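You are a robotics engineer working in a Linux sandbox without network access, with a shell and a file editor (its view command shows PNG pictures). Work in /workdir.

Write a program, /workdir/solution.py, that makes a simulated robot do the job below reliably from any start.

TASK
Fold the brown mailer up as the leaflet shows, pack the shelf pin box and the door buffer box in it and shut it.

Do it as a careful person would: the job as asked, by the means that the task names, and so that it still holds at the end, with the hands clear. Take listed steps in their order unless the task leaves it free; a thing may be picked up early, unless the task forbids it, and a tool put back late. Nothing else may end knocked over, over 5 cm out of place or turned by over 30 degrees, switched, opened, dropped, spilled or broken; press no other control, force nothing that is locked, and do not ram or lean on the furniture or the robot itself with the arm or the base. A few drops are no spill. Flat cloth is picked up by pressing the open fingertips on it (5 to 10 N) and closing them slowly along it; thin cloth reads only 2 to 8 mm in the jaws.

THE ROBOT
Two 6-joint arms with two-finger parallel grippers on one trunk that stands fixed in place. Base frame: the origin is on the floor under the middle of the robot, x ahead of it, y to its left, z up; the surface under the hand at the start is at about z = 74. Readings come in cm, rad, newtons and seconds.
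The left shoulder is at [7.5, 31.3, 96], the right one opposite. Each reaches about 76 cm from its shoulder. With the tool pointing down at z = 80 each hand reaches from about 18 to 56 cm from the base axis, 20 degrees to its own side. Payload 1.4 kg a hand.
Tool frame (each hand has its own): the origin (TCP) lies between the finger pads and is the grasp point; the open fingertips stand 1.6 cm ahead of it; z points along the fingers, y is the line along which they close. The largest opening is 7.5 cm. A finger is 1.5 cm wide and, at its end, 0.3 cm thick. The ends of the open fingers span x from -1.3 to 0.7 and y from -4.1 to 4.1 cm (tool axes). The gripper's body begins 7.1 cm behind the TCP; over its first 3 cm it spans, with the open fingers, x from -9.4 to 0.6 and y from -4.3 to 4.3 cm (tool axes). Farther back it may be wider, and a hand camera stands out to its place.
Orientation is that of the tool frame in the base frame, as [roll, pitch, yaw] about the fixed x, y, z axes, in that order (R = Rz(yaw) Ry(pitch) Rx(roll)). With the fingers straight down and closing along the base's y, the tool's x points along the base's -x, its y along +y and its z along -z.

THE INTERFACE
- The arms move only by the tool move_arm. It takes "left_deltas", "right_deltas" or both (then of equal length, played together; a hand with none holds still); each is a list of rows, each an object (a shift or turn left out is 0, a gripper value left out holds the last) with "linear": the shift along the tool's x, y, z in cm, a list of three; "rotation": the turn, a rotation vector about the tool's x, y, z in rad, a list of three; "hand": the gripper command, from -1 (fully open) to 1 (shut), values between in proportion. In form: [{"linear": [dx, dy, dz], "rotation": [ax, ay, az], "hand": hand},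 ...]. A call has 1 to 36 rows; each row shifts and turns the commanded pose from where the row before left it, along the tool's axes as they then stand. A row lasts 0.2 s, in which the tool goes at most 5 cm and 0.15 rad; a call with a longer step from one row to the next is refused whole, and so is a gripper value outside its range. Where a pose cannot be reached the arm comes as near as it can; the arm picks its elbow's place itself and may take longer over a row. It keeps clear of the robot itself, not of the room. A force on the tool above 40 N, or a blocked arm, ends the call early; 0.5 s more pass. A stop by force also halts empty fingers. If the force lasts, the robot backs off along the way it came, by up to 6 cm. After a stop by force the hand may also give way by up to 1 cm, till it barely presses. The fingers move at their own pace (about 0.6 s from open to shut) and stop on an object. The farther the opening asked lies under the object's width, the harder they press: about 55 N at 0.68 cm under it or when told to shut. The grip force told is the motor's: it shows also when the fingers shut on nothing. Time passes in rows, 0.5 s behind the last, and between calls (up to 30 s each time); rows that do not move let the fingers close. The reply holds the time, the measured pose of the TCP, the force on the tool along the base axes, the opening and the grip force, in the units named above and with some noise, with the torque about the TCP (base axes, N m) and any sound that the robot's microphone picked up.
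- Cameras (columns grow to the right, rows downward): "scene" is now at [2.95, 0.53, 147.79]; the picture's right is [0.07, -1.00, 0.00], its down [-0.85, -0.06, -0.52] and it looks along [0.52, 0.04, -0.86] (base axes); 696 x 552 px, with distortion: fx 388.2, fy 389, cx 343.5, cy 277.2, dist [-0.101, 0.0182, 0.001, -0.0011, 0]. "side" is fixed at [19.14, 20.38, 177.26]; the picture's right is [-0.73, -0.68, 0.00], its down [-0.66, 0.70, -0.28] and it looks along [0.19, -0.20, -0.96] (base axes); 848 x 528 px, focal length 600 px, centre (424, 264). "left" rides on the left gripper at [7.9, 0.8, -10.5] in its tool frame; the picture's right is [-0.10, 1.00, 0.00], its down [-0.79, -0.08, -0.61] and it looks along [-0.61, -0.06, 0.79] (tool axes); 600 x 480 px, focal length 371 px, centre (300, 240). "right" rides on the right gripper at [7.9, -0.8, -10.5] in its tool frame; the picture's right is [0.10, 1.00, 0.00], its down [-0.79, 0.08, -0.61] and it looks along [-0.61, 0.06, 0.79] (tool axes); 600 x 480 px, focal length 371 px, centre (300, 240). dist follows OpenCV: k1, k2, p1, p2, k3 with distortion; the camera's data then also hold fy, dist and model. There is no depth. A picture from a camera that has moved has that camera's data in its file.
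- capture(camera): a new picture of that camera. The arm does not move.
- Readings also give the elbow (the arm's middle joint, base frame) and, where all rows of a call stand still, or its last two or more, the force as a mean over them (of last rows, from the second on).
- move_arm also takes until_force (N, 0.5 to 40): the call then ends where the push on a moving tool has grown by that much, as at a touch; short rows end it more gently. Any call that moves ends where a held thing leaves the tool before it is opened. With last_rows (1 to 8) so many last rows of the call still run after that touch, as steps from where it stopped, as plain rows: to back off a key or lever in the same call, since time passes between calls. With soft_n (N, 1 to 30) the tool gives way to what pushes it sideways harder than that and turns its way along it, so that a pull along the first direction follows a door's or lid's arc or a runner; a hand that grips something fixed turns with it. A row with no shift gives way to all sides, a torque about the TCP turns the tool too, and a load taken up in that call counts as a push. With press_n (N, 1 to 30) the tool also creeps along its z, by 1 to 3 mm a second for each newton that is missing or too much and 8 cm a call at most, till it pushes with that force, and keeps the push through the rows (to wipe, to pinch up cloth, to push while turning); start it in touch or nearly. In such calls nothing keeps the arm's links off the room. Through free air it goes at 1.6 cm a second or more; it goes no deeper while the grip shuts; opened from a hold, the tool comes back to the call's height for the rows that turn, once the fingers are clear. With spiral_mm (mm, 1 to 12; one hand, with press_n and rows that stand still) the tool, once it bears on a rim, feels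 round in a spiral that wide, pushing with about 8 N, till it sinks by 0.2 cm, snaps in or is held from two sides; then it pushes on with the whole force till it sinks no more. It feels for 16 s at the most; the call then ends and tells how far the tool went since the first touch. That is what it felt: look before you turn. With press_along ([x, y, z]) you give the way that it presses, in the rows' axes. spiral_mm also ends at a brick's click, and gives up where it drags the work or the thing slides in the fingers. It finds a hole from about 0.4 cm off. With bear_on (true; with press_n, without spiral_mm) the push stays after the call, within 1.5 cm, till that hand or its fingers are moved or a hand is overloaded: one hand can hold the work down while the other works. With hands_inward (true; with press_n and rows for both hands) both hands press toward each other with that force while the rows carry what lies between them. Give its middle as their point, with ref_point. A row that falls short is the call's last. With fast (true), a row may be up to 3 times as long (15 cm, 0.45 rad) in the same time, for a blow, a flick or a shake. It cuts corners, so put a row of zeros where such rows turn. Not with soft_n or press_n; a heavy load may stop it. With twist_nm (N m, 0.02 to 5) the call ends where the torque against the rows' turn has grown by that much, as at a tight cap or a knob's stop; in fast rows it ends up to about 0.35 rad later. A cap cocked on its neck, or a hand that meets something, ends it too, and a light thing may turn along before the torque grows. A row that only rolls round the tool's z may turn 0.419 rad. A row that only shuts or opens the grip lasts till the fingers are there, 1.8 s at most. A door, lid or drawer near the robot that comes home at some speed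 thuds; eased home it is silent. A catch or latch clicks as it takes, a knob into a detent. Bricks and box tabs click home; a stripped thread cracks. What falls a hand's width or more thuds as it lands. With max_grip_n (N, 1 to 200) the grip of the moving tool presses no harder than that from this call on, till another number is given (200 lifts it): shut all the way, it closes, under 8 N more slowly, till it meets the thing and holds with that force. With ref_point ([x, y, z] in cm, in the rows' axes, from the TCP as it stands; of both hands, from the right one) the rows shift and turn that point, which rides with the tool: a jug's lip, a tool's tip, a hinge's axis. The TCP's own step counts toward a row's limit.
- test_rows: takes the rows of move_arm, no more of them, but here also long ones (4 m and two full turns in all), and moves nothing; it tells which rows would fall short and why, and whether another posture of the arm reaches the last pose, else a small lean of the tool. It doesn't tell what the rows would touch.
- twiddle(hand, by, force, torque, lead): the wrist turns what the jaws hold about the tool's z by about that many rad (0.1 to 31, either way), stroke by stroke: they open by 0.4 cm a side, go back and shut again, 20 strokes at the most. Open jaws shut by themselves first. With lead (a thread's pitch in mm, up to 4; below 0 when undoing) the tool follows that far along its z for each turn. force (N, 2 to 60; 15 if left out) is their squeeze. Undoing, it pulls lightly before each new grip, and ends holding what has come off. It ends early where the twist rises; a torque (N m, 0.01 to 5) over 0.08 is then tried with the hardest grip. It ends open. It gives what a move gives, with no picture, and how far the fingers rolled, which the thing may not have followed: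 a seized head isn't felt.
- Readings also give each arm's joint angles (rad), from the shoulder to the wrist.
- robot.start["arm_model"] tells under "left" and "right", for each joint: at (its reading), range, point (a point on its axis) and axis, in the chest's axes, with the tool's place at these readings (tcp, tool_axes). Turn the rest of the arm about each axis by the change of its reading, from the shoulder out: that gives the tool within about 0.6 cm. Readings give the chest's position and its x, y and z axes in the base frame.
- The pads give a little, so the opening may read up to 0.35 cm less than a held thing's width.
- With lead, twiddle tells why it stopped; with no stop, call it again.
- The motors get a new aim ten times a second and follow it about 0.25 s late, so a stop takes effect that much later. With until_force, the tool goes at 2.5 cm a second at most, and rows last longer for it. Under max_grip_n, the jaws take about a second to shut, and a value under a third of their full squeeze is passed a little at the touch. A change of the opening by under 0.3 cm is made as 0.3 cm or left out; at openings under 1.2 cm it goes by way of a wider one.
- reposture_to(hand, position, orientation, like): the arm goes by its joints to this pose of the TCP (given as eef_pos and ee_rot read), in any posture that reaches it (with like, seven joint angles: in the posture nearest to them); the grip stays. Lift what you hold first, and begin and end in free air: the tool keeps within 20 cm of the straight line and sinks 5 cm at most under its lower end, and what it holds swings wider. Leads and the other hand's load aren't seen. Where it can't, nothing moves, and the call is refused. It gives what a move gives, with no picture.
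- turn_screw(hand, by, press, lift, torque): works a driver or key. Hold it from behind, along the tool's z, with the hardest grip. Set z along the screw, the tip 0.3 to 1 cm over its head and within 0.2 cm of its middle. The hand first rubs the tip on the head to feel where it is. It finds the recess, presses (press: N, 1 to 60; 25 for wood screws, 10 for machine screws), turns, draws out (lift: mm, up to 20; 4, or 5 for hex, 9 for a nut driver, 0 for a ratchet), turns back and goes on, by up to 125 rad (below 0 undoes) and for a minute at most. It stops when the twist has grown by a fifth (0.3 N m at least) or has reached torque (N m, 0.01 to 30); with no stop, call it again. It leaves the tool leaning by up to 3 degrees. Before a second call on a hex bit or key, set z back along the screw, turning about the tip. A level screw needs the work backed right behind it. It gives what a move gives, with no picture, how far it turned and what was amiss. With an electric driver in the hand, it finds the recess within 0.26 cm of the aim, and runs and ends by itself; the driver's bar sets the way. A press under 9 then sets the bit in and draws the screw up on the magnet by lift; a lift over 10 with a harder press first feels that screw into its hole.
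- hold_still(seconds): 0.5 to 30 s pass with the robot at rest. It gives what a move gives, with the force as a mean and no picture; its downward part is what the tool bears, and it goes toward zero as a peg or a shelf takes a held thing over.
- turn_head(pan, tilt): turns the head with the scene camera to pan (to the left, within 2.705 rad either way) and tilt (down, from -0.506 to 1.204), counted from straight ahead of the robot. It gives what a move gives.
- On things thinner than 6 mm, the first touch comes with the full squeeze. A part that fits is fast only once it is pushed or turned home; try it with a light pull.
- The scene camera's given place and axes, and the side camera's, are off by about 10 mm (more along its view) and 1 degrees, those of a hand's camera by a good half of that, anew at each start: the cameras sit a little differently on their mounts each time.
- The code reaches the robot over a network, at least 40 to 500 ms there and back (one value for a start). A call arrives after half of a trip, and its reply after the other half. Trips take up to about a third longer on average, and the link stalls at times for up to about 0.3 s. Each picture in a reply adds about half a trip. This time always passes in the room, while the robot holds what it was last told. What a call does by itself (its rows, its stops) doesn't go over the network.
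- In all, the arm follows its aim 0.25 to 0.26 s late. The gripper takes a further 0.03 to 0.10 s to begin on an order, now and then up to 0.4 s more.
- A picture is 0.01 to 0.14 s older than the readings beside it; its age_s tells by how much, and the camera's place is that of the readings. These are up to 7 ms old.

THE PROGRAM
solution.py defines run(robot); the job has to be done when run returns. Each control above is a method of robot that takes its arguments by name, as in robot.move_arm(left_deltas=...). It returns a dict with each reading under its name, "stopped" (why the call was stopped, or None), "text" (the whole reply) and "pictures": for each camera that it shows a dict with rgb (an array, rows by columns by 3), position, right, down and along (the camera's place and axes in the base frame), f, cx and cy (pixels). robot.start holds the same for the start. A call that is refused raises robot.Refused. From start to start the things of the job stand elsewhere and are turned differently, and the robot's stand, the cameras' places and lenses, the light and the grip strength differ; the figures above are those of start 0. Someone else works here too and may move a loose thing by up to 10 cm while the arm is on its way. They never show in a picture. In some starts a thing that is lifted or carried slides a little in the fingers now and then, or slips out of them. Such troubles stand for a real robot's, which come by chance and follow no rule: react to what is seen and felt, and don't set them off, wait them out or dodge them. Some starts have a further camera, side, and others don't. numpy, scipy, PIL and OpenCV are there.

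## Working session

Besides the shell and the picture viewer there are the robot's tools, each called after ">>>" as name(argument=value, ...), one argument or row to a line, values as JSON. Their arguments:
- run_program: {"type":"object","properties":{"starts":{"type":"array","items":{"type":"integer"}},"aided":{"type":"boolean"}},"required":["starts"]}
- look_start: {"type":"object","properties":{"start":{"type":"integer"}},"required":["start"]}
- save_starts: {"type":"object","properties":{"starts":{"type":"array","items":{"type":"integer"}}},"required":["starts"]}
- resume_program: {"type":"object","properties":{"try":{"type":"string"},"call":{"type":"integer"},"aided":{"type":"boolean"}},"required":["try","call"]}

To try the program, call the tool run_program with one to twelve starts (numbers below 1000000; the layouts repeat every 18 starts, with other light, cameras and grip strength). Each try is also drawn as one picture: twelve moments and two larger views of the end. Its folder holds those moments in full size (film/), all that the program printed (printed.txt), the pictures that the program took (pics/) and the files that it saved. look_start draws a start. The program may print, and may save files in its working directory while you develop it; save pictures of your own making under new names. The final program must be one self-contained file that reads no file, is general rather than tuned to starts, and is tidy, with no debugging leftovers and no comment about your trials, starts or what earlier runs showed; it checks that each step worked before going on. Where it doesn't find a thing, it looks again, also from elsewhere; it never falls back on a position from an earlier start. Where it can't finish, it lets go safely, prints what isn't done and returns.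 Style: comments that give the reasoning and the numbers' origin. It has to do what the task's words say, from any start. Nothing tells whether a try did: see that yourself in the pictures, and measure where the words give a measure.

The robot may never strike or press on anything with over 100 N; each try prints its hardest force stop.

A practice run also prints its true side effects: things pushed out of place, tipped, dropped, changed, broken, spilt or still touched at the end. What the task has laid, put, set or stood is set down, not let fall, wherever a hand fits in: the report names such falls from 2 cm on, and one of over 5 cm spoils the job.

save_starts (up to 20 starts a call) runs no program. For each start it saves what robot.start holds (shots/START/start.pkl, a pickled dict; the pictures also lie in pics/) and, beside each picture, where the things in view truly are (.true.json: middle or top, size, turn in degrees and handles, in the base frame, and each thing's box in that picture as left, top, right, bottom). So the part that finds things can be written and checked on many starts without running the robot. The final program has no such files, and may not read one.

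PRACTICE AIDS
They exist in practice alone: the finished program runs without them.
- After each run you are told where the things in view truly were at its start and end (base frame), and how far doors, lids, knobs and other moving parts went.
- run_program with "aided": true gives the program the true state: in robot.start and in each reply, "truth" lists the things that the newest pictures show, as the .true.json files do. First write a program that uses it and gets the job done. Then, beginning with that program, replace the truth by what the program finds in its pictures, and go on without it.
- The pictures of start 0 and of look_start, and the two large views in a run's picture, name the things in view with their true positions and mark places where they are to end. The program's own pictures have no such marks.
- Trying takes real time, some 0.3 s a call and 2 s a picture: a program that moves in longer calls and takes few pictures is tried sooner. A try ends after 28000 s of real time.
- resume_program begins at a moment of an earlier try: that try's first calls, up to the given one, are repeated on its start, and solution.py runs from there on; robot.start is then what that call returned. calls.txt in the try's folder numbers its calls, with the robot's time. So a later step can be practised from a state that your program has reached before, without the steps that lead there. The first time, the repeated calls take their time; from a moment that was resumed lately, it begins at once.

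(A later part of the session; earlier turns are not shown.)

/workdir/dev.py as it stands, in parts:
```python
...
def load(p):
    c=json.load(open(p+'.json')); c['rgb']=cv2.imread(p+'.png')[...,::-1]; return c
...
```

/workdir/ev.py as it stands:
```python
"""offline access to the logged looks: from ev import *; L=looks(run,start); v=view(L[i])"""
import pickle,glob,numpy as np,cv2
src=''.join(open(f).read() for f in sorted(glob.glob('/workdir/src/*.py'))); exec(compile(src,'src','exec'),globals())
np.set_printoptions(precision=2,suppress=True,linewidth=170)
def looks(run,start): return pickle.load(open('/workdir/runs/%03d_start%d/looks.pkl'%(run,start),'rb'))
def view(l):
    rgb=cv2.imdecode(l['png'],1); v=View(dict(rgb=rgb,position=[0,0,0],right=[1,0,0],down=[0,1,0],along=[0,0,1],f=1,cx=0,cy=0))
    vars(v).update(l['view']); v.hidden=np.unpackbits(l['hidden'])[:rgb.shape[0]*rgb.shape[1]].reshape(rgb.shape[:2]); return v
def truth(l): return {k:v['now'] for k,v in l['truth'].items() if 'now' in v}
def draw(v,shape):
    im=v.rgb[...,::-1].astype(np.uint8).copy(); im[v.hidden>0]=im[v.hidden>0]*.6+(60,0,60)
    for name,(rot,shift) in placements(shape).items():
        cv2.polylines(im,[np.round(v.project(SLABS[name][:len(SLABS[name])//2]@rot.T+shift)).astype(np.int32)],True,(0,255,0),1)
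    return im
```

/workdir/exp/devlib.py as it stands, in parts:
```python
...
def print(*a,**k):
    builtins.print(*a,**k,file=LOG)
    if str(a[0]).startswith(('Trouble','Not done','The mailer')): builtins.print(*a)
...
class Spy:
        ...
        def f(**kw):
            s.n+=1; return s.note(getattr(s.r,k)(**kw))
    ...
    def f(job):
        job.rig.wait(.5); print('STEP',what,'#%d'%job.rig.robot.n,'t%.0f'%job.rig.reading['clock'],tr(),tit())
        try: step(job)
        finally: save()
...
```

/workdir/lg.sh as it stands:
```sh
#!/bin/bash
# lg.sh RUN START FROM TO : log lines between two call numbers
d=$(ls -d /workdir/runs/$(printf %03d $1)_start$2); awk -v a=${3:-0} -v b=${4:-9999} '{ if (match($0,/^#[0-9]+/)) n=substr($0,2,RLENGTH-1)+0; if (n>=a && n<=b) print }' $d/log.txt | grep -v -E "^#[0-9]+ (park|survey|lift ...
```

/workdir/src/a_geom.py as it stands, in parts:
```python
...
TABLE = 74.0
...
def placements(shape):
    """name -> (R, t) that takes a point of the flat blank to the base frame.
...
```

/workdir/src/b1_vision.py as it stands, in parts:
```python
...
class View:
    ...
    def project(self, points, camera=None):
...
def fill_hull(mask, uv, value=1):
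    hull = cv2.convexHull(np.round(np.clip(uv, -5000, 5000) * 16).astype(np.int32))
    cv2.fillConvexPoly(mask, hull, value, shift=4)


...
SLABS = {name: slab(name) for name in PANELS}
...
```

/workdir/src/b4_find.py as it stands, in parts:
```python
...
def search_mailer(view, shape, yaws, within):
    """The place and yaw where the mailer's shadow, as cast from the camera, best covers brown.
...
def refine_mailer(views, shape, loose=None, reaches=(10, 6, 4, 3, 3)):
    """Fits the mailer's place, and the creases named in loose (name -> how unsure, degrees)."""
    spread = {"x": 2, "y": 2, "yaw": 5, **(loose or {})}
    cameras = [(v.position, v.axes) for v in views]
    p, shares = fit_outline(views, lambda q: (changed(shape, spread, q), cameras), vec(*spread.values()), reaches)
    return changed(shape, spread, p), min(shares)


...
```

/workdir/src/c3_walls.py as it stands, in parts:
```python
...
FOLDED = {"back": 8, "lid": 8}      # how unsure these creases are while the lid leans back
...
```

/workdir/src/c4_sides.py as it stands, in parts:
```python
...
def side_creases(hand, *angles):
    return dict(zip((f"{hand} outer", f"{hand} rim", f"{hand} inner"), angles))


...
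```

```bash
cd /workdir && cat exp/devlib.py; ls runs | tail -30; for s in 2 3 5 7; do echo == $s; ./lg.sh 66 $s | grep -E "STEP|INSPECT|Trouble|TEXT|END"; done
```

```text
# ---- development only
import pickle, builtins, sys
np.set_printoptions(precision=2, suppress=True, linewidth=170)
LOG=open('log.txt','w',buffering=1)
def print(*a,**k):
    builtins.print(*a,**k,file=LOG)
    if str(a[0]).startswith(('Trouble','Not done','The mailer')): builtins.print(*a)
TRUTH={}; TRIES=2
SHORT={'front wall':'front','back wall':'back','tuck flap':'tuck','outer wall':'outer','wall top':'rim','inner wall':'inner','lid wing':'wing'}
class Spy:
    def __init__(s,r): s.r=r; s.start=r.start; s.n=0; s.Refused=r.Refused; s.note(r.start)
    def note(s,rep):
        for t in rep.get('truth',[]) or []:
            n=t['name'].replace('brown mailer ','')
            for a,b in SHORT.items(): n=n.replace(a,b)
            TRUTH[n]=t
        extra=[l for l in rep['text'].split('\n') if not l.startswith(('clock','left_','right_','chest','head pan','left joints','right joints','truth','stops so far'))]
        if extra and 'left_eef_pos' in rep and s.n: print('   TEXT',s.n,' '.join(extra)[:170])
        return rep
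    def __getattr__(s,k):
        def f(**kw):
            s.n+=1; return s.note(getattr(s.r,k)(**kw))
        return f
def tshape():
    m=TRUTH['brown mailer']
    return dict(x=m['centre'][0],y=m['centre'][1],yaw=m['yaw'],**{k:v['now'] for k,v in TRUTH.items() if 'now' in v})
def fmt(s):
    g=lambda k:'%.0f'%s.get(k,0); o='%.1f %.1f %.0f'%(s['x'],s['y'],s['yaw'])
    for k in ('front','back','lid','tuck'):
        if abs(s.get(k,0))>1.5: o+=' '+k[0]+g(k)
    for tag,ks in (('E',[f'{h} {w} ear' for h in HANDS for w in('front','back')]),('L',['left outer','left rim','left inner']),('R',['right outer','right rim','right inner']),('W',['left wing','right wing'])):
        if max(abs(s.get(k,0)) for k in ks)>1.5: o+=' '+tag+','.join(map(g,ks))
    return o
def tr():
    if 'brown mailer' not in TRUTH: return ''
    m=TRUTH['brown mailer']
    return 'T '+fmt(tshape())+(' tilt%s'%m['tilt'] if m.get('tilt',0)>1 else '')
def tit(): return ' '.join('%s%s%.0f'%(n[0],TRUTH[n]['centre'],TRUTH[n]['yaw']) for n in ITEMS if n in TRUTH)
JOB=[None]; STATES={}; LOOKS=[]
def keep(rig):
    job=JOB[0]
    STATES[rig.robot.n]=pickle.dumps(dict(zero={h:rig.arms[h].zero for h in HANDS},mounts=rig.mounts,aim=rig.aim,guess=rig.guess,
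        goal={h:vars(g) for h,g in rig.goal.items()},job={k:v for k,v in vars(job).items() if k!='rig'},truth=TRUTH))
def save():
    pickle.dump(STATES,open('state.pkl','wb')); pickle.dump(LOOKS,open('looks.pkl','wb'))
def caller():
    f=sys._getframe(2); ch=[]
    while f and f.f_code.co_name not in('work','run'):
        if f.f_code.co_name not in('move','move_together','travel','<lambda>'): ch.append(f.f_code.co_name)
        f=f.f_back
    return '<'.join(ch[:2])
def hand_line(job,h):
    rig=job.rig
    if 'yaw' not in job.shape: return h[0]
    R=placements(job.shape)['base'][0]; f=lambda v,d=1:','.join('%.*f'%(d,x) for x in v)
    return '%s %s e%s F%s g%.2f'%(h[0],f(job.tip(h)),f(R.T@(rig.pose(h).tip-rig.goal[h].tip)),f(R.T@rig.force(h),0),rig.opening(h))
def st(job,h,tag=''): keep(job.rig); print('#%d'%job.rig.robot.n,tag,hand_line(job,h),tr())
_play,_wait,_look,_jlook=Rig.play,Rig.wait,Rig.look,Job.look
def _kept(rig,tracks,**k):
    who=caller()
    try: _play(rig,tracks,**k)
    finally:
        keep(rig); it=any(w in who for w in ('item','pack','hover'))
        print('#%d'%rig.robot.n,who,' '.join(hand_line(JOB[0],h) for h in tracks),'|',tit() if it else tr())
def _waited(rig,s): _wait(rig,s); keep(rig); print('#%d'%rig.robot.n,'wait',s,'|',tr())
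def _looked(rig,camera):
    v=_look(rig,camera); LOOKS.append(dict(n=rig.robot.n,camera=camera,who=caller(),png=cv2.imencode('.jpg',v.rgb.astype(np.uint8),[1,97])[1],hidden=np.packbits(v.hidden>0),
        view={k:x for k,x in vars(v).items() if k not in('rgb','warmth','hidden')},shape=dict(JOB[0].shape),truth=dict(TRUTH))); return v
def _jlooked(job,*a,**k):
    v=_jlook(job,*a,**k); print('  LOOK',fmt(job.shape),'|',tr()); return v
Rig.play,Rig.wait,Rig.look,Job.look=_kept,_waited,_looked,_jlooked
_insp=Job.inspect
def _inspected(job,h,x,z,g): _insp(job,h,x,z,g); print('  INSPECT',' '.join('%s %.1f(%.1f)'%(c,job.shape[c],tshape().get(c,0)) for c in g[0]))
Job.inspect=_inspected
_fi=find_item
def find_item(*a):
    r=_fi(*a); print('  ITEM',a[1][:5],r and (np.round(r.top,1).tolist(),round(r.yaw),r.whole),'|',tit()); return r
def marked(what,step):
    def f(job):
        job.rig.wait(.5); print('STEP',what,'#%d'%job.rig.robot.n,'t%.0f'%job.rig.reading['clock'],tr(),tit())
        try: step(job)
        finally: save()
    return what,f
def begin(robot):
    JOB[0]=Job(Rig(Spy(robot))); return JOB[0]
def resume(robot):
    """job as it stood at call RESUME_CALL of an earlier try"""
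    if 'RESUME_STATE' not in globals(): return begin(robot)
    d=pickle.loads(RESUME_STATE); TRUTH.update(d['truth'])
    rig=Rig(Spy(robot)); rig.robot.n=RESUME_CALL
    for h in HANDS: rig.arms[h].zero=d['zero'][h]
    rig.mounts=d['mounts']; rig.aim=d['aim']; rig.guess=d['guess']; rig.goal={h:Pose(**g) for h,g in d['goal'].items()}
    job=JOB[0]=Job(rig); vars(job).update(d['job'])
    return job
def steps(job,a=0,b=99,tries=TRIES):
    left=work(job,[marked(*s) for s in STEPS[a:b]],tries)
    job.rig.wait(.5); print('END',left,'#%d'%job.rig.robot.n,'t%.0f'%job.rig.reading['clock'],tr(),tit()); save()
049_start13
049_start6
050_start0
050_start13
050_start6
051_start0
052_start0
052_start13
052_start4
052_start6
053_start0
054_start0
055_start0
056_start0
057_start0
058_start0
059_start0
060_start1
060_start13
060_start4
060_start6
061_start1
062_start1
063_start1
064_start4
065_start4
066_start2
066_start3
066_start5
066_start7
== 2
STEP find the blank #1 t1 T 31.2 -2.2 -110 s[52.4, 49.0, 74.9]-168 d[55.1, -27.5, 74.9]-85
STEP move the two small boxes out of the way #27 t53 T 31.2 -2.2 -110 s[52.4, 49.0, 74.9]-168 d[55.1, -27.5, 74.9]-85
STEP fold up the back wall #50 t98 T 31.2 -2.2 -110 s[37.7, 40.1, 74.9]-171 d[36.8, -41.2, 74.9]-84
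   TEXT 88 the left forearm leant on something, up to 4 N
STEP fold up the front wall #95 t248 T 42.3 -0.7 -98 f11 b72 l-39 W0,19 s[37.7, 40.1, 74.9]-171 d[36.8, -41.2, 74.9]-84
  INSPECT front 87.0(86.5)
STEP fold in the right ears #122 t344 T 42.5 -0.5 -91 f86 b71 l-39 E-11,-1,-11,-1 W0,19 s[37.7, 40.1, 74.9]-171 d[36.8, -41.2, 74.9]-84
  INSPECT front 76.9(76.4) right back ear 84.8(83.3) right front ear 85.4(88.9)
STEP fold in the left ears #146 t425 T 42.5 -0.5 -91 f76 b61 l-39 E-11,-1,89,83 W0,19 s[37.7, 40.1, 74.9]-171 d[36.8, -41.2, 74.9]-84
  INSPECT front 75.3(76.2) left back ear 84.7(87.8) left front ear 85.7(93.8)
STEP fold the right side over and click it home #170 t506 T 42.5 -0.5 -91 f76 b60 l-40 E94,88,89,83 W0,19 s[37.7, 40.1, 74.9]-171 d[36.8, -41.2, 74.9]-84
   TEXT 194 heard: click, click
STEP fold the left side over and click it home #201 t594 T 42.0 -0.8 -95 f88 b88 l-40 E94,88,90,90 R90,79,100 W0,19 s[37.7, 40.1, 74.9]-171 d[36.8, -41.2, 74.9]-84
   TEXT 220 heard: click, click
STEP seat the tabs #229 t670 T 42.2 -0.8 -95 f89 b89 l-40 E90,90,90,90 L90,84,96 R90,80,99 W0,19 s[37.7, 40.1, 74.9]-171 d[36.8, -41.2, 74.9]-84
STEP pack the shelf pin box #242 t703 T 42.2 -0.8 -95 f89 b89 l-40 E90,90,90,90 L90,95,85 R90,90,89 W0,19 s[37.7, 40.1, 74.9]-171 d[36.8, -41.2, 74.9]-84
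STEP pack the door buffer box #261 t739 T 42.2 -0.8 -95 f89 b89 l-40 E90,90,90,90 L90,95,85 R90,90,89 W0,19 s[42.2, 2.7, 75.3]84 d[36.8, -41.2, 74.9]-84
STEP fold in the lid's left wing #280 t777 T 42.2 -0.8 -95 f89 b89 l-40 E90,90,90,90 L90,95,85 R90,90,89 W0,19 s[42.2, 2.7, 75.3]84 d[41.4, -4.9, 75.2]85
STEP fold in the lid's right wing #304 t844 T 42.3 -0.9 -97 f90 b90 l2 E90,90,90,90 L90,94,86 R90,90,89 W99,19 s[42.4, 2.5, 75.2]83 d[41.5, -5.0, 75.2]84
STEP fold in the lid's tuck #328 t911 T 42.5 -0.7 -95 f90 b90 l2 E90,90,90,90 L90,94,86 R90,90,89 W99,100 s[42.6, 2.7, 75.2]84 d[41.8, -4.8, 75.2]85
   TEXT 341 the left forearm leant on something, up to 4 N
STEP shut the lid #346 t958 T 42.2 -0.4 -95 f90 b91 l2 t55 E90,90,90,90 L90,94,86 R90,90,89 W99,100 s[42.2, 3.1, 75.2]85 d[41.5, -4.5, 75.2]86
  INSPECT lid 53.8(52.6) tuck 55.9(55.0)
  INSPECT lid 70.7(70.1) tuck 96.6(102.1)
  INSPECT lid 88.7(91.1) tuck 90.0(88.4)
END [] #382 t1073 T 41.8 -0.5 -92 f90 b91 l91 t88 E90,90,90,90 L90,94,86 R90,90,89 W99,100 s[41.6, 2.9, 75.2]87 d[41.2, -4.8, 75.2]88
== 3
STEP find the blank #1 t1 T 44.5 13.1 -78 s[53.0, 47.8, 74.9]116 d[44.9, -29.7, 74.9]-117
STEP move the two small boxes out of the way #27 t53 T 44.5 13.1 -78 s[53.0, 47.8, 74.9]116 d[44.9, -29.7, 74.9]-117
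STEP fold up the back wall #50 t92 T 44.4 12.8 -77 s[37.4, 40.2, 74.9]113 d[37.1, -40.2, 74.9]-121
   TEXT 97 the left forearm leant on something, up to 5 N
STEP fold up the front wall #104 t259 T 42.5 0.8 -94 f11 b73 l-38 W0,20 s[37.4, 40.2, 74.9]113 d[37.1, -40.2, 74.9]-121
  INSPECT front -44.6(84.6)
  INSPECT front -53.3(89.4)
Trouble while trying to fold up the front wall: the mailer's outline is not as expected
STEP fold up the front wall #178 t513 T 43.6 1.0 -95 f89 b74 l-44 E-20,-0,-21,-1 W0,18 s[37.4, 40.2, 74.9]113 d[37.1, -40.2, 74.9]-121
Trouble while trying to fold up the front wall: the mailer's outline is not as expected
END ['fold up the front wall', 'fold in the right ears', 'fold in the left ears', 'fold the right side over and click it home', 'fold the left side over and click it
== 5
STEP find the blank #1 t1 T 35.8 5.3 -87 s[39.7, 41.1, 74.9]-25 d[41.5, -30.8, 74.9]-19
STEP move the two small boxes out of the way #27 t55 T 35.8 5.3 -87 s[39.7, 41.1, 74.9]-25 d[41.5, -30.8, 74.9]-19
STEP fold up the back wall #41 t76 T 35.8 5.3 -87 s[39.7, 41.1, 74.9]-25 d[36.0, -40.2, 74.9]-22
STEP fold up the front wall #95 t240 T 40.8 1.1 -93 f11 b74 l-40 E1,-7,0,-7 W0,19 s[39.7, 41.1, 74.9]-25 d[36.0, -40.2, 74.9]-22
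  INSPECT front 86.7(85.8)
STEP fold in the right ears #114 t319 T 40.9 1.0 -93 f86 b74 l-40 E-9,-7,-9,-7 W0,19 s[39.7, 41.1, 74.9]-25 d[36.0, -40.2, 74.9]-22
  INSPECT front 75.5(74.4) right back ear 84.7(83.0) right front ear 85.6(85.5)
STEP fold in the left ears #138 t399 T 40.9 1.0 -93 f74 b62 l-41 E-9,-7,86,83 W0,20 s[39.7, 41.1, 74.9]-25 d[36.0, -40.2, 74.9]-22
  INSPECT front 74.2(73.7) left back ear 84.5(84.3) left front ear 85.7(89.0)
STEP fold the right side over and click it home #162 t479 T 40.9 1.0 -93 f74 b59 l-41 E89,84,86,83 W0,20 s[39.7, 41.1, 74.9]-25 d[36.0, -40.2, 74.9]-22
   TEXT 186 heard: click, click
STEP fold the left side over and click it home #193 t568 T 41.1 0.8 -93 f88 b91 l-41 E89,84,90,90 R90,79,100 W0,20 s[39.7, 41.1, 74.9]-25 d[36.0, -40.2, 74.9]-22
   TEXT 214 heard: click, click
STEP seat the tabs #221 t642 T 41.2 0.9 -93 f89 b90 l-41 E90,90,90,90 L90,79,100 R90,81,98 W0,20 s[39.7, 41.1, 74.9]-25 d[36.0, -40.2, 74.9]-22
STEP pack the shelf pin box #234 t675 T 41.2 0.9 -93 f89 b90 l-41 E90,90,90,90 L90,90,89 R90,90,90 W0,20 s[39.7, 41.1, 74.9]-25 d[36.0, -40.2, 74.9]-22
STEP pack the door buffer box #253 t707 T 41.2 0.9 -93 f89 b90 l-41 E90,90,90,90 L90,90,89 R90,90,90 W0,20 s[41.5, 5.4, 75.2]-93 d[36.0, -40.2, 74.9]-22
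STEP fold in the lid's left wing #272 t742 T 41.2 0.9 -93 f89 b90 l-41 E90,90,90,90 L90,90,89 R90,90,90 W0,20 s[41.5, 5.4, 75.2]-93 d[41.0, -3.6, 75.2]86
STEP fold in the lid's right wing #296 t807 T 41.5 0.8 -95 f90 b90 E90,90,90,90 L90,90,89 R90,90,90 W100,20 s[41.9, 5.3, 75.2]-95 d[41.1, -3.7, 75.2]85
STEP fold in the lid's tuck #320 t873 T 42.0 0.8 -94 f90 b90 E90,90,90,90 L90,90,90 R90,90,90 W100,99 s[42.3, 5.3, 75.2]-94 d[41.6, -3.7, 75.2]86
STEP shut the lid #338 t919 T 41.5 1.0 -93 f90 b91 l2 t54 E90,90,90,90 L90,90,90 R90,90,90 W100,99 s[41.7, 5.6, 75.2]-93 d[41.1, -3.5, 75.2]86
  INSPECT lid 52.5(51.3) tuck 55.9(54.0)
Trouble while trying to shut the lid: the left hand can't reach [50.9  2.  88.5]
STEP shut the lid #358 t988 T 41.5 1.0 -93 f90 b91 l51 t54 E90,90,90,90 L90,90,90 R90,90,90 W100,99 s[41.7, 5.6, 75.2]-93 d[41.1, -3.5, 75.2]86
  INSPECT lid 52.4(51.2) tuck 55.6(54.0)
Trouble while trying to shut the lid: the left hand can't reach [50.9  1.9 88.5]
END ['shut the lid'] #369 t1008 T 41.5 1.0 -93 f90 b91 l51 t54 E90,90,90,90 L90,90,90 R90,90,90 W100,99 s[41.7, 5.6, 75.2]-93 d[41.1, -3.5, 75.2]86
== 7
STEP find the blank #1 t1 T 27.5 -1.4 -115 s[29.2, 27.7, 74.9]-56 d[51.0, -36.2, 74.9]-132
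STEP move the two small boxes out of the way #27 t59 T 27.5 -1.4 -115 s[29.2, 27.7, 74.9]-56 d[51.0, -36.2, 74.9]-132
STEP fold up the back wall #51 t109 T 27.5 -1.4 -115 s[36.6, 40.8, 74.9]-47 d[37.2, -39.5, 74.9]-132
STEP fold up the front wall #104 t281 T 42.1 1.1 -95 f10 b74 l-40 W0,19 s[36.6, 40.8, 74.9]-47 d[37.2, -39.5, 74.9]-132
  INSPECT front 89.6(87.8)
STEP fold in the right ears #131 t380 T 42.1 0.9 -90 f88 b73 l-41 E-13,-1,-13,-1 W0,19 s[36.6, 40.8, 74.9]-47 d[37.2, -39.5, 74.9]-132
  INSPECT front 77.7(77.9) right back ear 84.9(84.9) right front ear 85.5(87.8)
STEP fold in the left ears #155 t463 T 42.1 0.9 -90 f78 b62 l-42 E-13,-1,88,85 W0,19 s[36.6, 40.8, 74.9]-47 d[37.2, -39.5, 74.9]-132
  INSPECT front 75.2(75.7) left back ear 85.1(87.7) left front ear 85.4(93.9)
STEP fold the right side over and click it home #179 t546 T 42.1 0.9 -90 f76 b62 l-42 E94,88,88,85 W0,19 s[36.6, 40.8, 74.9]-47 d[37.2, -39.5, 74.9]-132
   TEXT 201 heard: click, click
STEP fold the left side over and click it home #210 t638 T 42.2 0.7 -91 f88 b90 l-42 E94,88,90,90 R90,81,98 W0,19 s[36.6, 40.8, 74.9]-47 d[37.2, -39.5, 74.9]-132
   TEXT 229 heard: click, click
STEP seat the tabs #238 t717 T 42.3 0.8 -91 f89 b90 l-42 E90,90,90,90 L90,81,98 R90,82,97 W0,19 s[36.6, 40.8, 74.9]-47 d[37.2, -39.5, 74.9]-132
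STEP pack the shelf pin box #251 t751 T 42.3 0.8 -91 f89 b90 l-42 E90,90,90,90 L90,94,85 R90,91,89 W0,19 s[36.6, 40.8, 74.9]-47 d[37.2, -39.5, 74.9]-132
STEP pack the door buffer box #270 t785 T 42.3 0.8 -91 f89 b90 l-42 E90,90,90,90 L90,94,85 R90,91,89 W0,19 s[42.1, 4.9, 75.2]-91 d[37.2, -39.5, 74.9]-132
STEP fold in the lid's left wing #289 t819 T 42.3 0.8 -91 f89 b90 l-42 E90,90,90,90 L90,94,85 R90,91,89 W0,19 s[42.1, 4.9, 75.2]-91 d[42.2, -3.6, 75.2]-90
   TEXT 299 the right forearm leant on something, up to 5 N
STEP fold in the lid's right wing #313 t889 T 42.6 0.7 -92 f90 b90 l2 E90,90,90,90 L90,94,86 R90,91,89 W100,19 s[42.5, 4.8, 75.2]-91 d[42.4, -3.6, 75.2]-91
STEP fold in the lid's tuck #337 t957 T 42.9 0.9 -90 f89 b90 E90,90,90,90 L90,94,86 R90,90,89 W99,100 s[42.6, 5.0, 75.2]-89 d[42.8, -3.4, 75.2]-89
STEP shut the lid #355 t1006 T 42.6 1.1 -89 f90 b91 l4 t55 E90,90,90,90 L90,94,86 R90,90,89 W99,100 s[42.3, 5.2, 75.2]-89 d[42.6, -3.2, 75.2]-88
  INSPECT lid 53.9(52.9) tuck 54.8(54.7)
  INSPECT lid 74.8(74.3) tuck 95.5(101.2)
  INSPECT lid 85.0(91.1) tuck 79.3(88.5)
END [] #391 t1126 T 42.7 0.9 -86 f89 b91 l91 t88 E90,90,90,90 L90,94,86 R90,90,89 W99,100 s[42.2, 4.9, 75.2]-86 d[42.9, -3.6, 75.2]-86
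```

```bash
cd /workdir && cat > t_insp.py <<'E'
from ev import *
import os,sys
from multiprocessing import Pool
def one(d):
    out=[]
    try: L=pickle.load(open(d+'/looks.pkl','rb'))
    except Exception: return out
    for l in L:
        if l['camera']=='scene' or 'inspect' not in l['who']: continue
        v=view(l); T=truth(l); S=l['shape']; hand=l['camera']
        if T.get('right outer',0)>80: kind='lid'; G=[{'lid':a,'tuck':b} for a,b in ((S['lid'],S['tuck']),(0, 55), (25, 55), (52, 55), (72, 102), (90, 90))]
        elif S.get(hand+' front ear',0)>40 or S.get(hand+' back ear',0)>40:
            kind='ears'; ears=[f"{hand} {w} ear" for w in('back','front')]
            G=[{"front": S["front"] - 4, **dict(zip(ears, a))} for a in ((85, 85), (85, 40), (85, 0), (40, 85), (0, 85), (40, 40), (0, 0))]
        else: kind='front'; G=[{'front':a} for a in (86,70,45,25,5)]
        loose=dict.fromkeys(G[0],12)
        fits=[refine_mailer([v],{**S,**g},loose,(40,24,12,6,4)) for g in G]
        out.append('%s #%d %s T %s | '%(d[-12:],l['n'],kind,','.join('%.0f'%T.get(c,0) for c in loose))+'  '.join(','.join('%.0f'%f[c] for c in loose)+' %.2f'%s for f,s in fits))
    return out
ds=[d for d in sorted(glob.glob('runs/0[56]*')) if int(d[5:8])>=int(sys.argv[1])]
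with Pool(4) as p:
    for o in p.map(one,ds):
        for x in o: print(x)
E
nproc; time python3 t_insp.py 56
```

```text
2
s/060_start1 #120 front T 86 | 87 0.43  87 0.42  87 0.44  25 0.26  -42 0.40
/060_start13 #105 front T 86 | 88 0.48  88 0.49  87 0.47  25 0.30  -47 0.41
s/060_start4 #114 front T 86 | 86 0.56  86 0.56  45 0.38  26 0.30  5 0.33
s/060_start6 #176 front T 86 | 87 0.44  87 0.46  86 0.43  27 0.21  -49 0.33
s/061_start1 #315 lid T 53,54 | 54,54 0.78  0,55 0.25  31,48 0.46  54,54 0.77  53,104 0.63  89,90 0.44
s/061_start1 #330 lid T 53,54 | 53,105 0.58  0,55 0.33  39,55 0.54  53,54 0.75  53,105 0.58  85,90 0.42
s/063_start1 #324 lid T 53,54 | 54,54 0.76  0,55 0.34  34,49 0.53  54,54 0.75  54,104 0.59  89,90 0.43
s/063_start1 #342 lid T 75,100 | 75,91 0.86  0,55 0.35  16,56 0.47  75,55 0.63  75,91 0.89  75,90 0.85
s/063_start1 #351 lid T 91,89 | 90,90 0.88  0,55 0.58  25,55 0.61  85,77 0.88  85,103 0.88  90,90 0.88
s/066_start2 #121 front T 86 | 87 0.51  87 0.51  87 0.51  25 0.29  4 0.33
s/066_start2 #145 ears T 76,83,89 | 77,85,85 0.58  77,85,53 0.57  76,85,0 0.55  77,40,85 0.58  77,0,85 0.55  77,40,53 0.58  77,0,0 0.46
s/066_start2 #169 ears T 76,88,94 | 75,85,86 0.64  75,85,60 0.63  75,85,0 0.60  77,40,85 0.59  77,0,85 0.62  77,40,40 0.55  77,0,0 0.51
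s/066_start2 #359 lid T 53,55 | 54,56 0.84  16,55 0.50  40,52 0.63  54,56 0.84  54,103 0.67  81,85 0.46
s/066_start2 #371 lid T 70,102 | 71,95 0.94  15,55 0.64  20,60 0.65  71,55 0.73  71,99 0.94  82,91 0.77
s/066_start2 #380 lid T 91,88 | 90,90 0.90  0,55 0.67  25,55 0.50  85,80 0.92  85,102 0.89  90,90 0.90
s/066_start3 #122 front T 85 | 86 0.42  86 0.42  45 0.29  25 0.26  -45 0.46
s/066_start3 #154 front T 89 | 91 0.45  91 0.45  91 0.45  90 0.45  -53 0.50
s/066_start5 #113 front T 86 | 87 0.55  87 0.57  44 0.43  25 0.38  4 0.45
s/066_start5 #137 ears T 74,83,86 | 75,85,86 0.62  76,85,48 0.61  74,85,0 0.56  76,40,85 0.63  76,0,85 0.64  76,40,40 0.59  76,0,0 0.52
s/066_start5 #161 ears T 74,84,89 | 74,85,86 0.51  74,85,52 0.48  72,85,0 0.38  75,40,85 0.48  75,0,85 0.49  75,41,41 0.44  76,0,-0 0.41
s/066_start5 #351 lid T 51,54 | 52,56 0.85  0,55 0.28  39,49 0.66  52,56 0.85  53,102 0.66  88,90 0.55
s/066_start5 #362 lid T 51,54 | 52,55 0.86  0,55 0.28  40,51 0.66  52,55 0.86  52,102 0.67  88,90 0.56
s/066_start7 #130 front T 88 | 90 0.43  91 0.44  45 0.36  25 0.34  -52 0.47
s/066_start7 #154 ears T 78,85,88 | 78,85,86 0.51  78,85,53 0.49  78,85,0 0.45  79,40,85 0.47  79,0,85 0.46  78,40,52 0.45  79,0,0 0.40
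s/066_start7 #178 ears T 76,88,94 | 75,85,85 0.64  75,85,54 0.62  75,85,0 0.57  77,40,85 0.66  77,0,85 0.64  77,40,51 0.62  77,0,0 0.48
s/066_start7 #368 lid T 53,55 | 54,55 0.77  14,55 0.58  37,48 0.70  54,55 0.77  54,56 0.78  88,90 0.53
s/066_start7 #380 lid T 74,101 | 75,92 0.91  0,55 0.50  19,57 0.62  75,89 0.93  75,91 0.93  75,90 0.94
s/066_start7 #389 lid T 91,88 | 90,90 0.90  0,55 0.70  24,55 0.56  85,80 0.91  85,102 0.88  90,90 0.90
real	0m4.054s
user	0m7.014s
sys	0m0.275s
```

```bash
cd /workdir && cat > t_insp2.py <<'E'
from ev import *
import os,sys
from multiprocessing import Pool
def cover(view, shape):
    mask = np.zeros(view.warmth.shape, np.uint8)
    for name, (rot, shift) in placements(shape).items():
        fill_hull(mask, view.project(SLABS[name] @ rot.T + shift))
    seen = view.hidden == 0
    grey = np.percentile(view.warmth[seen], 15)
    brown = np.clip((view.warmth - grey - 0.06) / 0.03, -1, 1) * seen
    return (brown*mask).sum()/ (view.focal[0]/(view.position[2]-TABLE))**2
def one(d):
    out=[]
    try: L=pickle.load(open(d+'/looks.pkl','rb'))
    except Exception: return out
    for l in L:
        if l['camera']=='scene' or 'inspect' not in l['who']: continue
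        v=view(l); T=truth(l); S=l['shape']; hand=l['camera']
        if T.get('right outer',0)>80: kind='lid'; G=[{'lid':a,'tuck':b} for a,b in ((S['lid'],S['tuck']),(0, 55), (25, 55), (52, 55), (72, 102), (90, 90))]
        elif S.get(hand+' front ear',0)>40 or S.get(hand+' back ear',0)>40:
            kind='ears'; ears=[f"{hand} {w} ear" for w in('back','front')]
            G=[{"front": S["front"] - 4, **dict(zip(ears, a))} for a in ((85, 85), (85, 40), (85, 0), (40, 85), (0, 85), (40, 40), (0, 0))]
        else: kind='front'; G=[{'front':a} for a in (86,70,45,25,5)]
        loose=dict.fromkeys(G[0],12)
        fits=[refine_mailer([v],{**S,**g},loose,(40,24,12,6,4)) for g in G]
        c0=cover(v,fits[0][0])
        out.append('%s #%d %s T %s c0 %.0f| '%(d[-12:],l['n'],kind,','.join('%.0f'%T.get(c,0) for c in loose),c0)+'  '.join(','.join('%.0f'%f[c] for c in loose)+' [%.0f]'%(cover(v,f)-c0) for f,s in fits))
    return out
ds=[d for d in sorted(glob.glob('runs/0[56]*')) if int(d[5:8])>=int(sys.argv[1])]
with Pool(2) as p:
    for o in p.map(one,ds):
        for x in o: print(x)
E
time python3 t_insp2.py 56
```

```text
s/060_start1 #120 front T 86 c0 676| 87 [0]  87 [-0]  87 [-0]  25 [-73]  -42 [-12]
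/060_start13 #105 front T 86 c0 626| 88 [0]  88 [-0]  87 [0]  25 [-66]  -47 [-9]
s/060_start4 #114 front T 86 c0 625| 86 [0]  86 [-0]  45 [-63]  26 [-70]  5 [-62]
s/060_start6 #176 front T 86 c0 625| 87 [0]  87 [-0]  86 [0]  27 [-69]  -49 [-11]
s/061_start1 #315 lid T 53,54 c0 271| 54,54 [0]  0,55 [-110]  31,48 [-43]  54,54 [0]  53,104 [-53]  89,90 [-75]
s/061_start1 #330 lid T 53,54 c0 220| 53,105 [0]  0,55 [-57]  39,55 [22]  53,54 [51]  53,105 [0]  85,90 [-22]
s/063_start1 #324 lid T 53,54 c0 271| 54,54 [0]  0,55 [-112]  34,49 [-40]  54,54 [0]  54,104 [-54]  89,90 [-77]
s/063_start1 #342 lid T 75,100 c0 218| 75,91 [0]  0,55 [-41]  16,56 [-54]  75,55 [-35]  75,91 [-0]  75,90 [-0]
s/063_start1 #351 lid T 91,89 c0 224| 90,90 [0]  0,55 [-34]  25,55 [-75]  85,77 [-0]  85,103 [-0]  90,90 [0]
s/066_start2 #121 front T 86 c0 611| 87 [0]  87 [-0]  87 [-0]  25 [-66]  4 [-58]
s/066_start2 #145 ears T 76,83,89 c0 592| 77,85,85 [0]  77,85,53 [0]  76,85,0 [-22]  77,40,85 [-4]  77,0,85 [-29]  77,40,53 [-4]  77,0,0 [-52]
s/066_start2 #169 ears T 76,88,94 c0 501| 75,85,86 [0]  75,85,60 [-0]  75,85,0 [-28]  77,40,85 [-10]  77,0,85 [-31]  77,40,40 [-12]  77,0,0 [-59]
s/066_start2 #359 lid T 53,55 c0 255| 54,56 [0]  16,55 [-93]  40,52 [-30]  54,56 [0]  54,103 [-40]  81,85 [-63]
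s/066_start2 #371 lid T 70,102 c0 210| 71,95 [0]  15,55 [-63]  20,60 [-63]  71,55 [-36]  71,99 [0]  82,91 [-8]
s/066_start2 #380 lid T 91,88 c0 213| 90,90 [0]  0,55 [-63]  25,55 [-76]  85,80 [-0]  85,102 [-0]  90,90 [0]
s/066_start3 #122 front T 85 c0 562| 86 [0]  86 [-0]  45 [-66]  25 [-67]  -45 [3]
s/066_start3 #154 front T 89 c0 562| 91 [0]  91 [-0]  91 [-1]  90 [-1]  -53 [-10]
s/066_start5 #113 front T 86 c0 600| 87 [0]  87 [-0]  44 [-62]  25 [-65]  4 [-58]
s/066_start5 #137 ears T 74,83,86 c0 578| 75,85,86 [0]  76,85,48 [-2]  74,85,0 [-26]  76,40,85 [-8]  76,0,85 [-32]  76,40,40 [-12]  76,0,0 [-60]
s/066_start5 #161 ears T 74,84,89 c0 498| 74,85,86 [0]  74,85,52 [-1]  72,85,0 [-29]  75,40,85 [-11]  75,0,85 [-36]  75,41,41 [-15]  76,0,-0 [-65]
s/066_start5 #351 lid T 51,54 c0 268| 52,56 [0]  0,55 [-113]  39,49 [-13]  52,56 [0]  53,102 [-37]  88,90 [-61]
s/066_start5 #362 lid T 51,54 c0 268| 52,55 [0]  0,55 [-114]  40,51 [-11]  52,55 [0]  52,102 [-38]  88,90 [-61]
s/066_start7 #130 front T 88 c0 583| 90 [0]  91 [1]  45 [-63]  25 [-66]  -52 [-10]
s/066_start7 #154 ears T 78,85,88 c0 536| 78,85,86 [0]  78,85,53 [-0]  78,85,0 [-23]  79,40,85 [-7]  79,0,85 [-35]  78,40,52 [-9]  79,0,0 [-57]
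s/066_start7 #178 ears T 76,88,94 c0 535| 75,85,85 [0]  75,85,54 [0]  75,85,0 [-24]  77,40,85 [-6]  77,0,85 [-27]  77,40,51 [-6]  77,0,0 [-52]
s/066_start7 #368 lid T 53,55 c0 270| 54,55 [0]  14,55 [-94]  37,48 [-32]  54,55 [0]  54,56 [0]  88,90 [-68]
s/066_start7 #380 lid T 74,101 c0 218| 75,92 [0]  0,55 [-50]  19,57 [-58]  75,89 [-0]  75,91 [-0]  75,90 [-0]
s/066_start7 #389 lid T 91,88 c0 227| 90,90 [0]  0,55 [-53]  24,55 [-69]  85,80 [0]  85,102 [-0]  90,90 [0]
real	0m4.226s
user	0m6.994s
sys	0m0.127s
```

```bash
cd /workdir && cat > t_insp3.py <<'E'
from ev import *
import os,sys
from multiprocessing import Pool
exec(open('t_insp2.py').read().split('def one')[0].split('Pool\n')[1])
def one(d):
    out=[]
    try: L=pickle.load(open(d+'/looks.pkl','rb'))
    except Exception: return out
    for l in L:
        if l['camera']!='scene' or 'look' not in l['who']: continue
        T=truth(l); S=l['shape']; Gs=[]
        if 'back' not in S: continue
        if S.get('front',0)<20 and S.get('front',0)>5: Gs.append(([{"back": back, "lid": lid} for back, lid in ((72, -40), (45, -20), (40, 0), (20, 0), (0, 0))],FOLDED))
        if T.get('left outer',0)>80 and 'tuck' not in S and l['n']>270:
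            if 'left wing' in S and S['right wing']>60: Gs.append(([{'tuck':t} for t in (0,30,55)],dict(lid=8)))
            else:
                w='right wing' if 'left wing' in S else 'left wing'; Gs.append(([{}, {"lid": 0, w: 55}],dict(lid=8)))
        if S.get('left back ear',0)>60 and 'right outer' not in S:
            Gs.append(([side_creases('right', *a) for a in ((0, 0, 0), (25, 0, 0), (45, 10, 15), (52, 55, 45), (90, 80, 100))],FOLDED))
        for G,loose in Gs:
            v=view(l); yaws=S['yaw']+np.arange(-12,13,4)
            fits=[refine_mailer([v], search_mailer(v, {**S, **g}, yaws, 4), loose) for g in G]
            c0=cover(v,fits[0][0]); ks=list(G[-1])
            out.append('%s #%d %s T %s c0 %.0f| '%(d[-12:],l['n'],ks[-1],','.join('%.0f'%T.get(c,0) for c in ks),c0)+'  '.join(','.join('%.0f'%f.get(c,0) for c in ks)+' %.2f[%.0f]'%(s,cover(v,f)-c0) for f,s in fits))
    return out
ds=[d for d in sorted(glob.glob('runs/0[56]*')) if int(d[5:8])>=int(sys.argv[1])]
with Pool(2) as p:
    for o in p.map(one,ds):
        for x in o: print(x)
E
time python3 t_insp3.py 66
```

```text
s/066_start2 #94 lid T 72,-39 c0 1049| 72,-40 0.68[0]  46,-19 0.60[-13]  33,-4 0.59[-16]  26,4 0.60[-14]  2,-0 0.47[-119]
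s/066_start2 #96 lid T 72,-39 c0 1048| 71,-39 0.66[0]  46,-20 0.61[-11]  33,-4 0.60[-14]  26,4 0.60[-13]  2,-0 0.45[-120]
s/066_start2 #104 lid T 72,-39 c0 1044| 72,-39 0.70[0]  48,-21 0.61[-11]  33,-5 0.54[-14]  25,5 0.54[-14]  1,-0 0.43[-128]
s/066_start2 #166 right inner T 0,-0,0 c0 840| 0,0,0 0.76[0]  25,0,0 0.63[-23]  45,10,15 0.60[-56]  52,55,45 0.57[-78]  90,80,100 0.60[-107]
s/066_start2 #172 right inner T 0,-0,0 c0 841| 0,0,0 0.75[0]  25,0,0 0.60[-24]  45,10,15 0.58[-55]  52,55,45 0.55[-78]  90,80,100 0.59[-106]
s/066_start2 #279 left wing T -40,0 c0 536| -46,0 0.71[0]  -1,55 0.60[-129]
s/066_start2 #281 left wing T -40,0 c0 535| -46,0 0.71[0]  -1,55 0.57[-129]
s/066_start2 #306 right wing T 2,19 c0 411| -1,18 0.80[0]  -1,55 0.73[-7]
s/066_start2 #330 tuck T -1 c0 377| 0 0.81[0]  30 0.83[-37]  55 0.74[-50]
s/066_start3 #103 lid T 73,-38 c0 1027| 72,-37 0.69[0]  53,-20 0.54[-8]  43,1 0.52[-2]  25,4 0.53[-18]  2,-0 0.44[-123]
s/066_start3 #105 lid T 73,-38 c0 1029| 71,-37 0.71[0]  56,-20 0.61[-5]  45,2 0.52[-2]  26,4 0.55[-18]  1,-0 0.44[-126]
s/066_start3 #137 lid T 74,-43 c0 722| 74,-42 0.52[0]  49,-19 0.30[-9]  44,1 0.31[-2]  23,4 0.36[-17]  -5,-1 0.20[-89]
s/066_start3 #170 lid T 74,-44 c0 732| 75,-43 0.48[0]  46,-20 0.35[-39]  42,1 0.32[-2]  22,4 0.34[-18]  -2,-2 0.20[-88]
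s/066_start3 #171 lid T 74,-44 c0 732| 75,-43 0.49[0]  46,-19 0.33[-35]  44,1 0.31[-1]  22,4 0.33[-17]  -2,-1 0.22[-86]
s/066_start3 #173 lid T 74,-44 c0 752| 76,-43 0.49[0]  46,-20 0.35[-39]  42,1 0.31[-2]  23,4 0.33[-19]  -2,-1 0.22[-87]
s/066_start3 #176 lid T 74,-44 c0 755| 76,-42 0.49[0]  46,-19 0.36[-44]  44,2 0.30[-3]  23,3 0.34[-19]  -3,-1 0.22[-98]
s/066_start3 #179 lid T 74,-44 c0 732| 75,-43 0.47[0]  46,-20 0.35[-41]  42,1 0.31[-2]  22,4 0.34[-18]  -2,-1 0.22[-86]
s/066_start3 #180 lid T 74,-44 c0 733| 75,-42 0.47[0]  46,-19 0.35[-41]  43,1 0.30[-2]  23,4 0.33[-17]  -3,-1 0.21[-91]
s/066_start3 #182 lid T 74,-44 c0 753| 75,-42 0.49[0]  45,-22 0.32[-19]  42,0 0.28[-4]  23,4 0.33[-18]  -2,-0 0.21[-88]
s/066_start3 #185 lid T 74,-44 c0 750| 75,-43 0.47[0]  46,-20 0.35[-39]  42,0 0.31[-1]  23,4 0.34[-16]  -0,1 0.24[-62]
s/066_start5 #94 lid T 74,-40 c0 1054| 73,-36 0.73[0]  58,-17 0.63[-9]  49,6 0.61[-8]  26,4 0.55[-21]  2,-0 0.47[-129]
s/066_start5 #96 lid T 74,-40 c0 1053| 73,-36 0.74[0]  63,-18 0.70[-6]  50,7 0.64[-7]  26,4 0.54[-20]  2,-0 0.47[-128]
s/066_start5 #158 right inner T 0,-0,0 c0 832| 0,0,0 0.76[0]  25,0,0 0.66[-19]  45,10,15 0.62[-55]  52,55,45 0.59[-79]  90,80,100 0.62[-108]
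s/066_start5 #164 right inner T 0,-0,0 c0 832| 0,0,0 0.76[0]  25,0,0 0.66[-19]  45,10,15 0.62[-55]  52,55,45 0.58[-79]  90,80,100 0.62[-109]
s/066_start5 #271 left wing T -41,0 c0 533| -39,0 0.78[0]  -1,55 0.58[-128]
s/066_start5 #273 left wing T -41,0 c0 533| -40,0 0.77[0]  -2,55 0.58[-127]
s/066_start5 #298 right wing T 1,20 c0 414| -1,18 0.94[0]  -2,55 0.87[-9]
s/066_start5 #322 tuck T -1 c0 380| 0 0.95[0]  30 0.86[-30]  55 0.77[-62]
s/066_start7 #103 lid T 74,-40 c0 1042| 72,-40 0.74[0]  46,-20 0.58[-14]  32,-4 0.58[-18]  25,6 0.58[-16]  2,0 0.45[-116]
s/066_start7 #105 lid T 74,-40 c0 1042| 72,-40 0.72[0]  46,-20 0.59[-14]  32,-4 0.59[-17]  25,5 0.60[-17]  2,0 0.45[-115]
s/066_start7 #113 lid T 74,-40 c0 1044| 73,-41 0.74[0]  46,-20 0.60[-16]  32,-4 0.59[-18]  25,5 0.59[-17]  3,-0 0.46[-116]
s/066_start7 #175 right inner T 0,-0,0 c0 836| 0,0,0 0.80[0]  25,0,0 0.66[-24]  45,10,15 0.63[-56]  52,55,45 0.60[-78]  90,80,100 0.66[-103]
s/066_start7 #181 right inner T 0,-0,0 c0 838| 0,0,0 0.80[0]  25,0,0 0.65[-24]  45,10,15 0.64[-57]  52,55,45 0.60[-78]  90,80,100 0.67[-103]
s/066_start7 #271 left wing T -42,0 c0 597| -40,0 0.76[0]  -1,55 0.60[-122]
s/066_start7 #288 left wing T -42,0 c0 525| -39,0 0.77[0]  -2,55 0.57[-119]
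s/066_start7 #290 left wing T -42,0 c0 525| -39,0 0.76[0]  -2,55 0.57[-117]
s/066_start7 #315 right wing T 2,19 c0 402| -1,18 0.89[0]  -1,55 0.79[-11]
s/066_start7 #339 tuck T -1 c0 365| 0 0.92[0]  30 0.86[-7]  55 0.74[-62]
real	0m5.644s
user	0m9.078s
sys	0m0.194s
```

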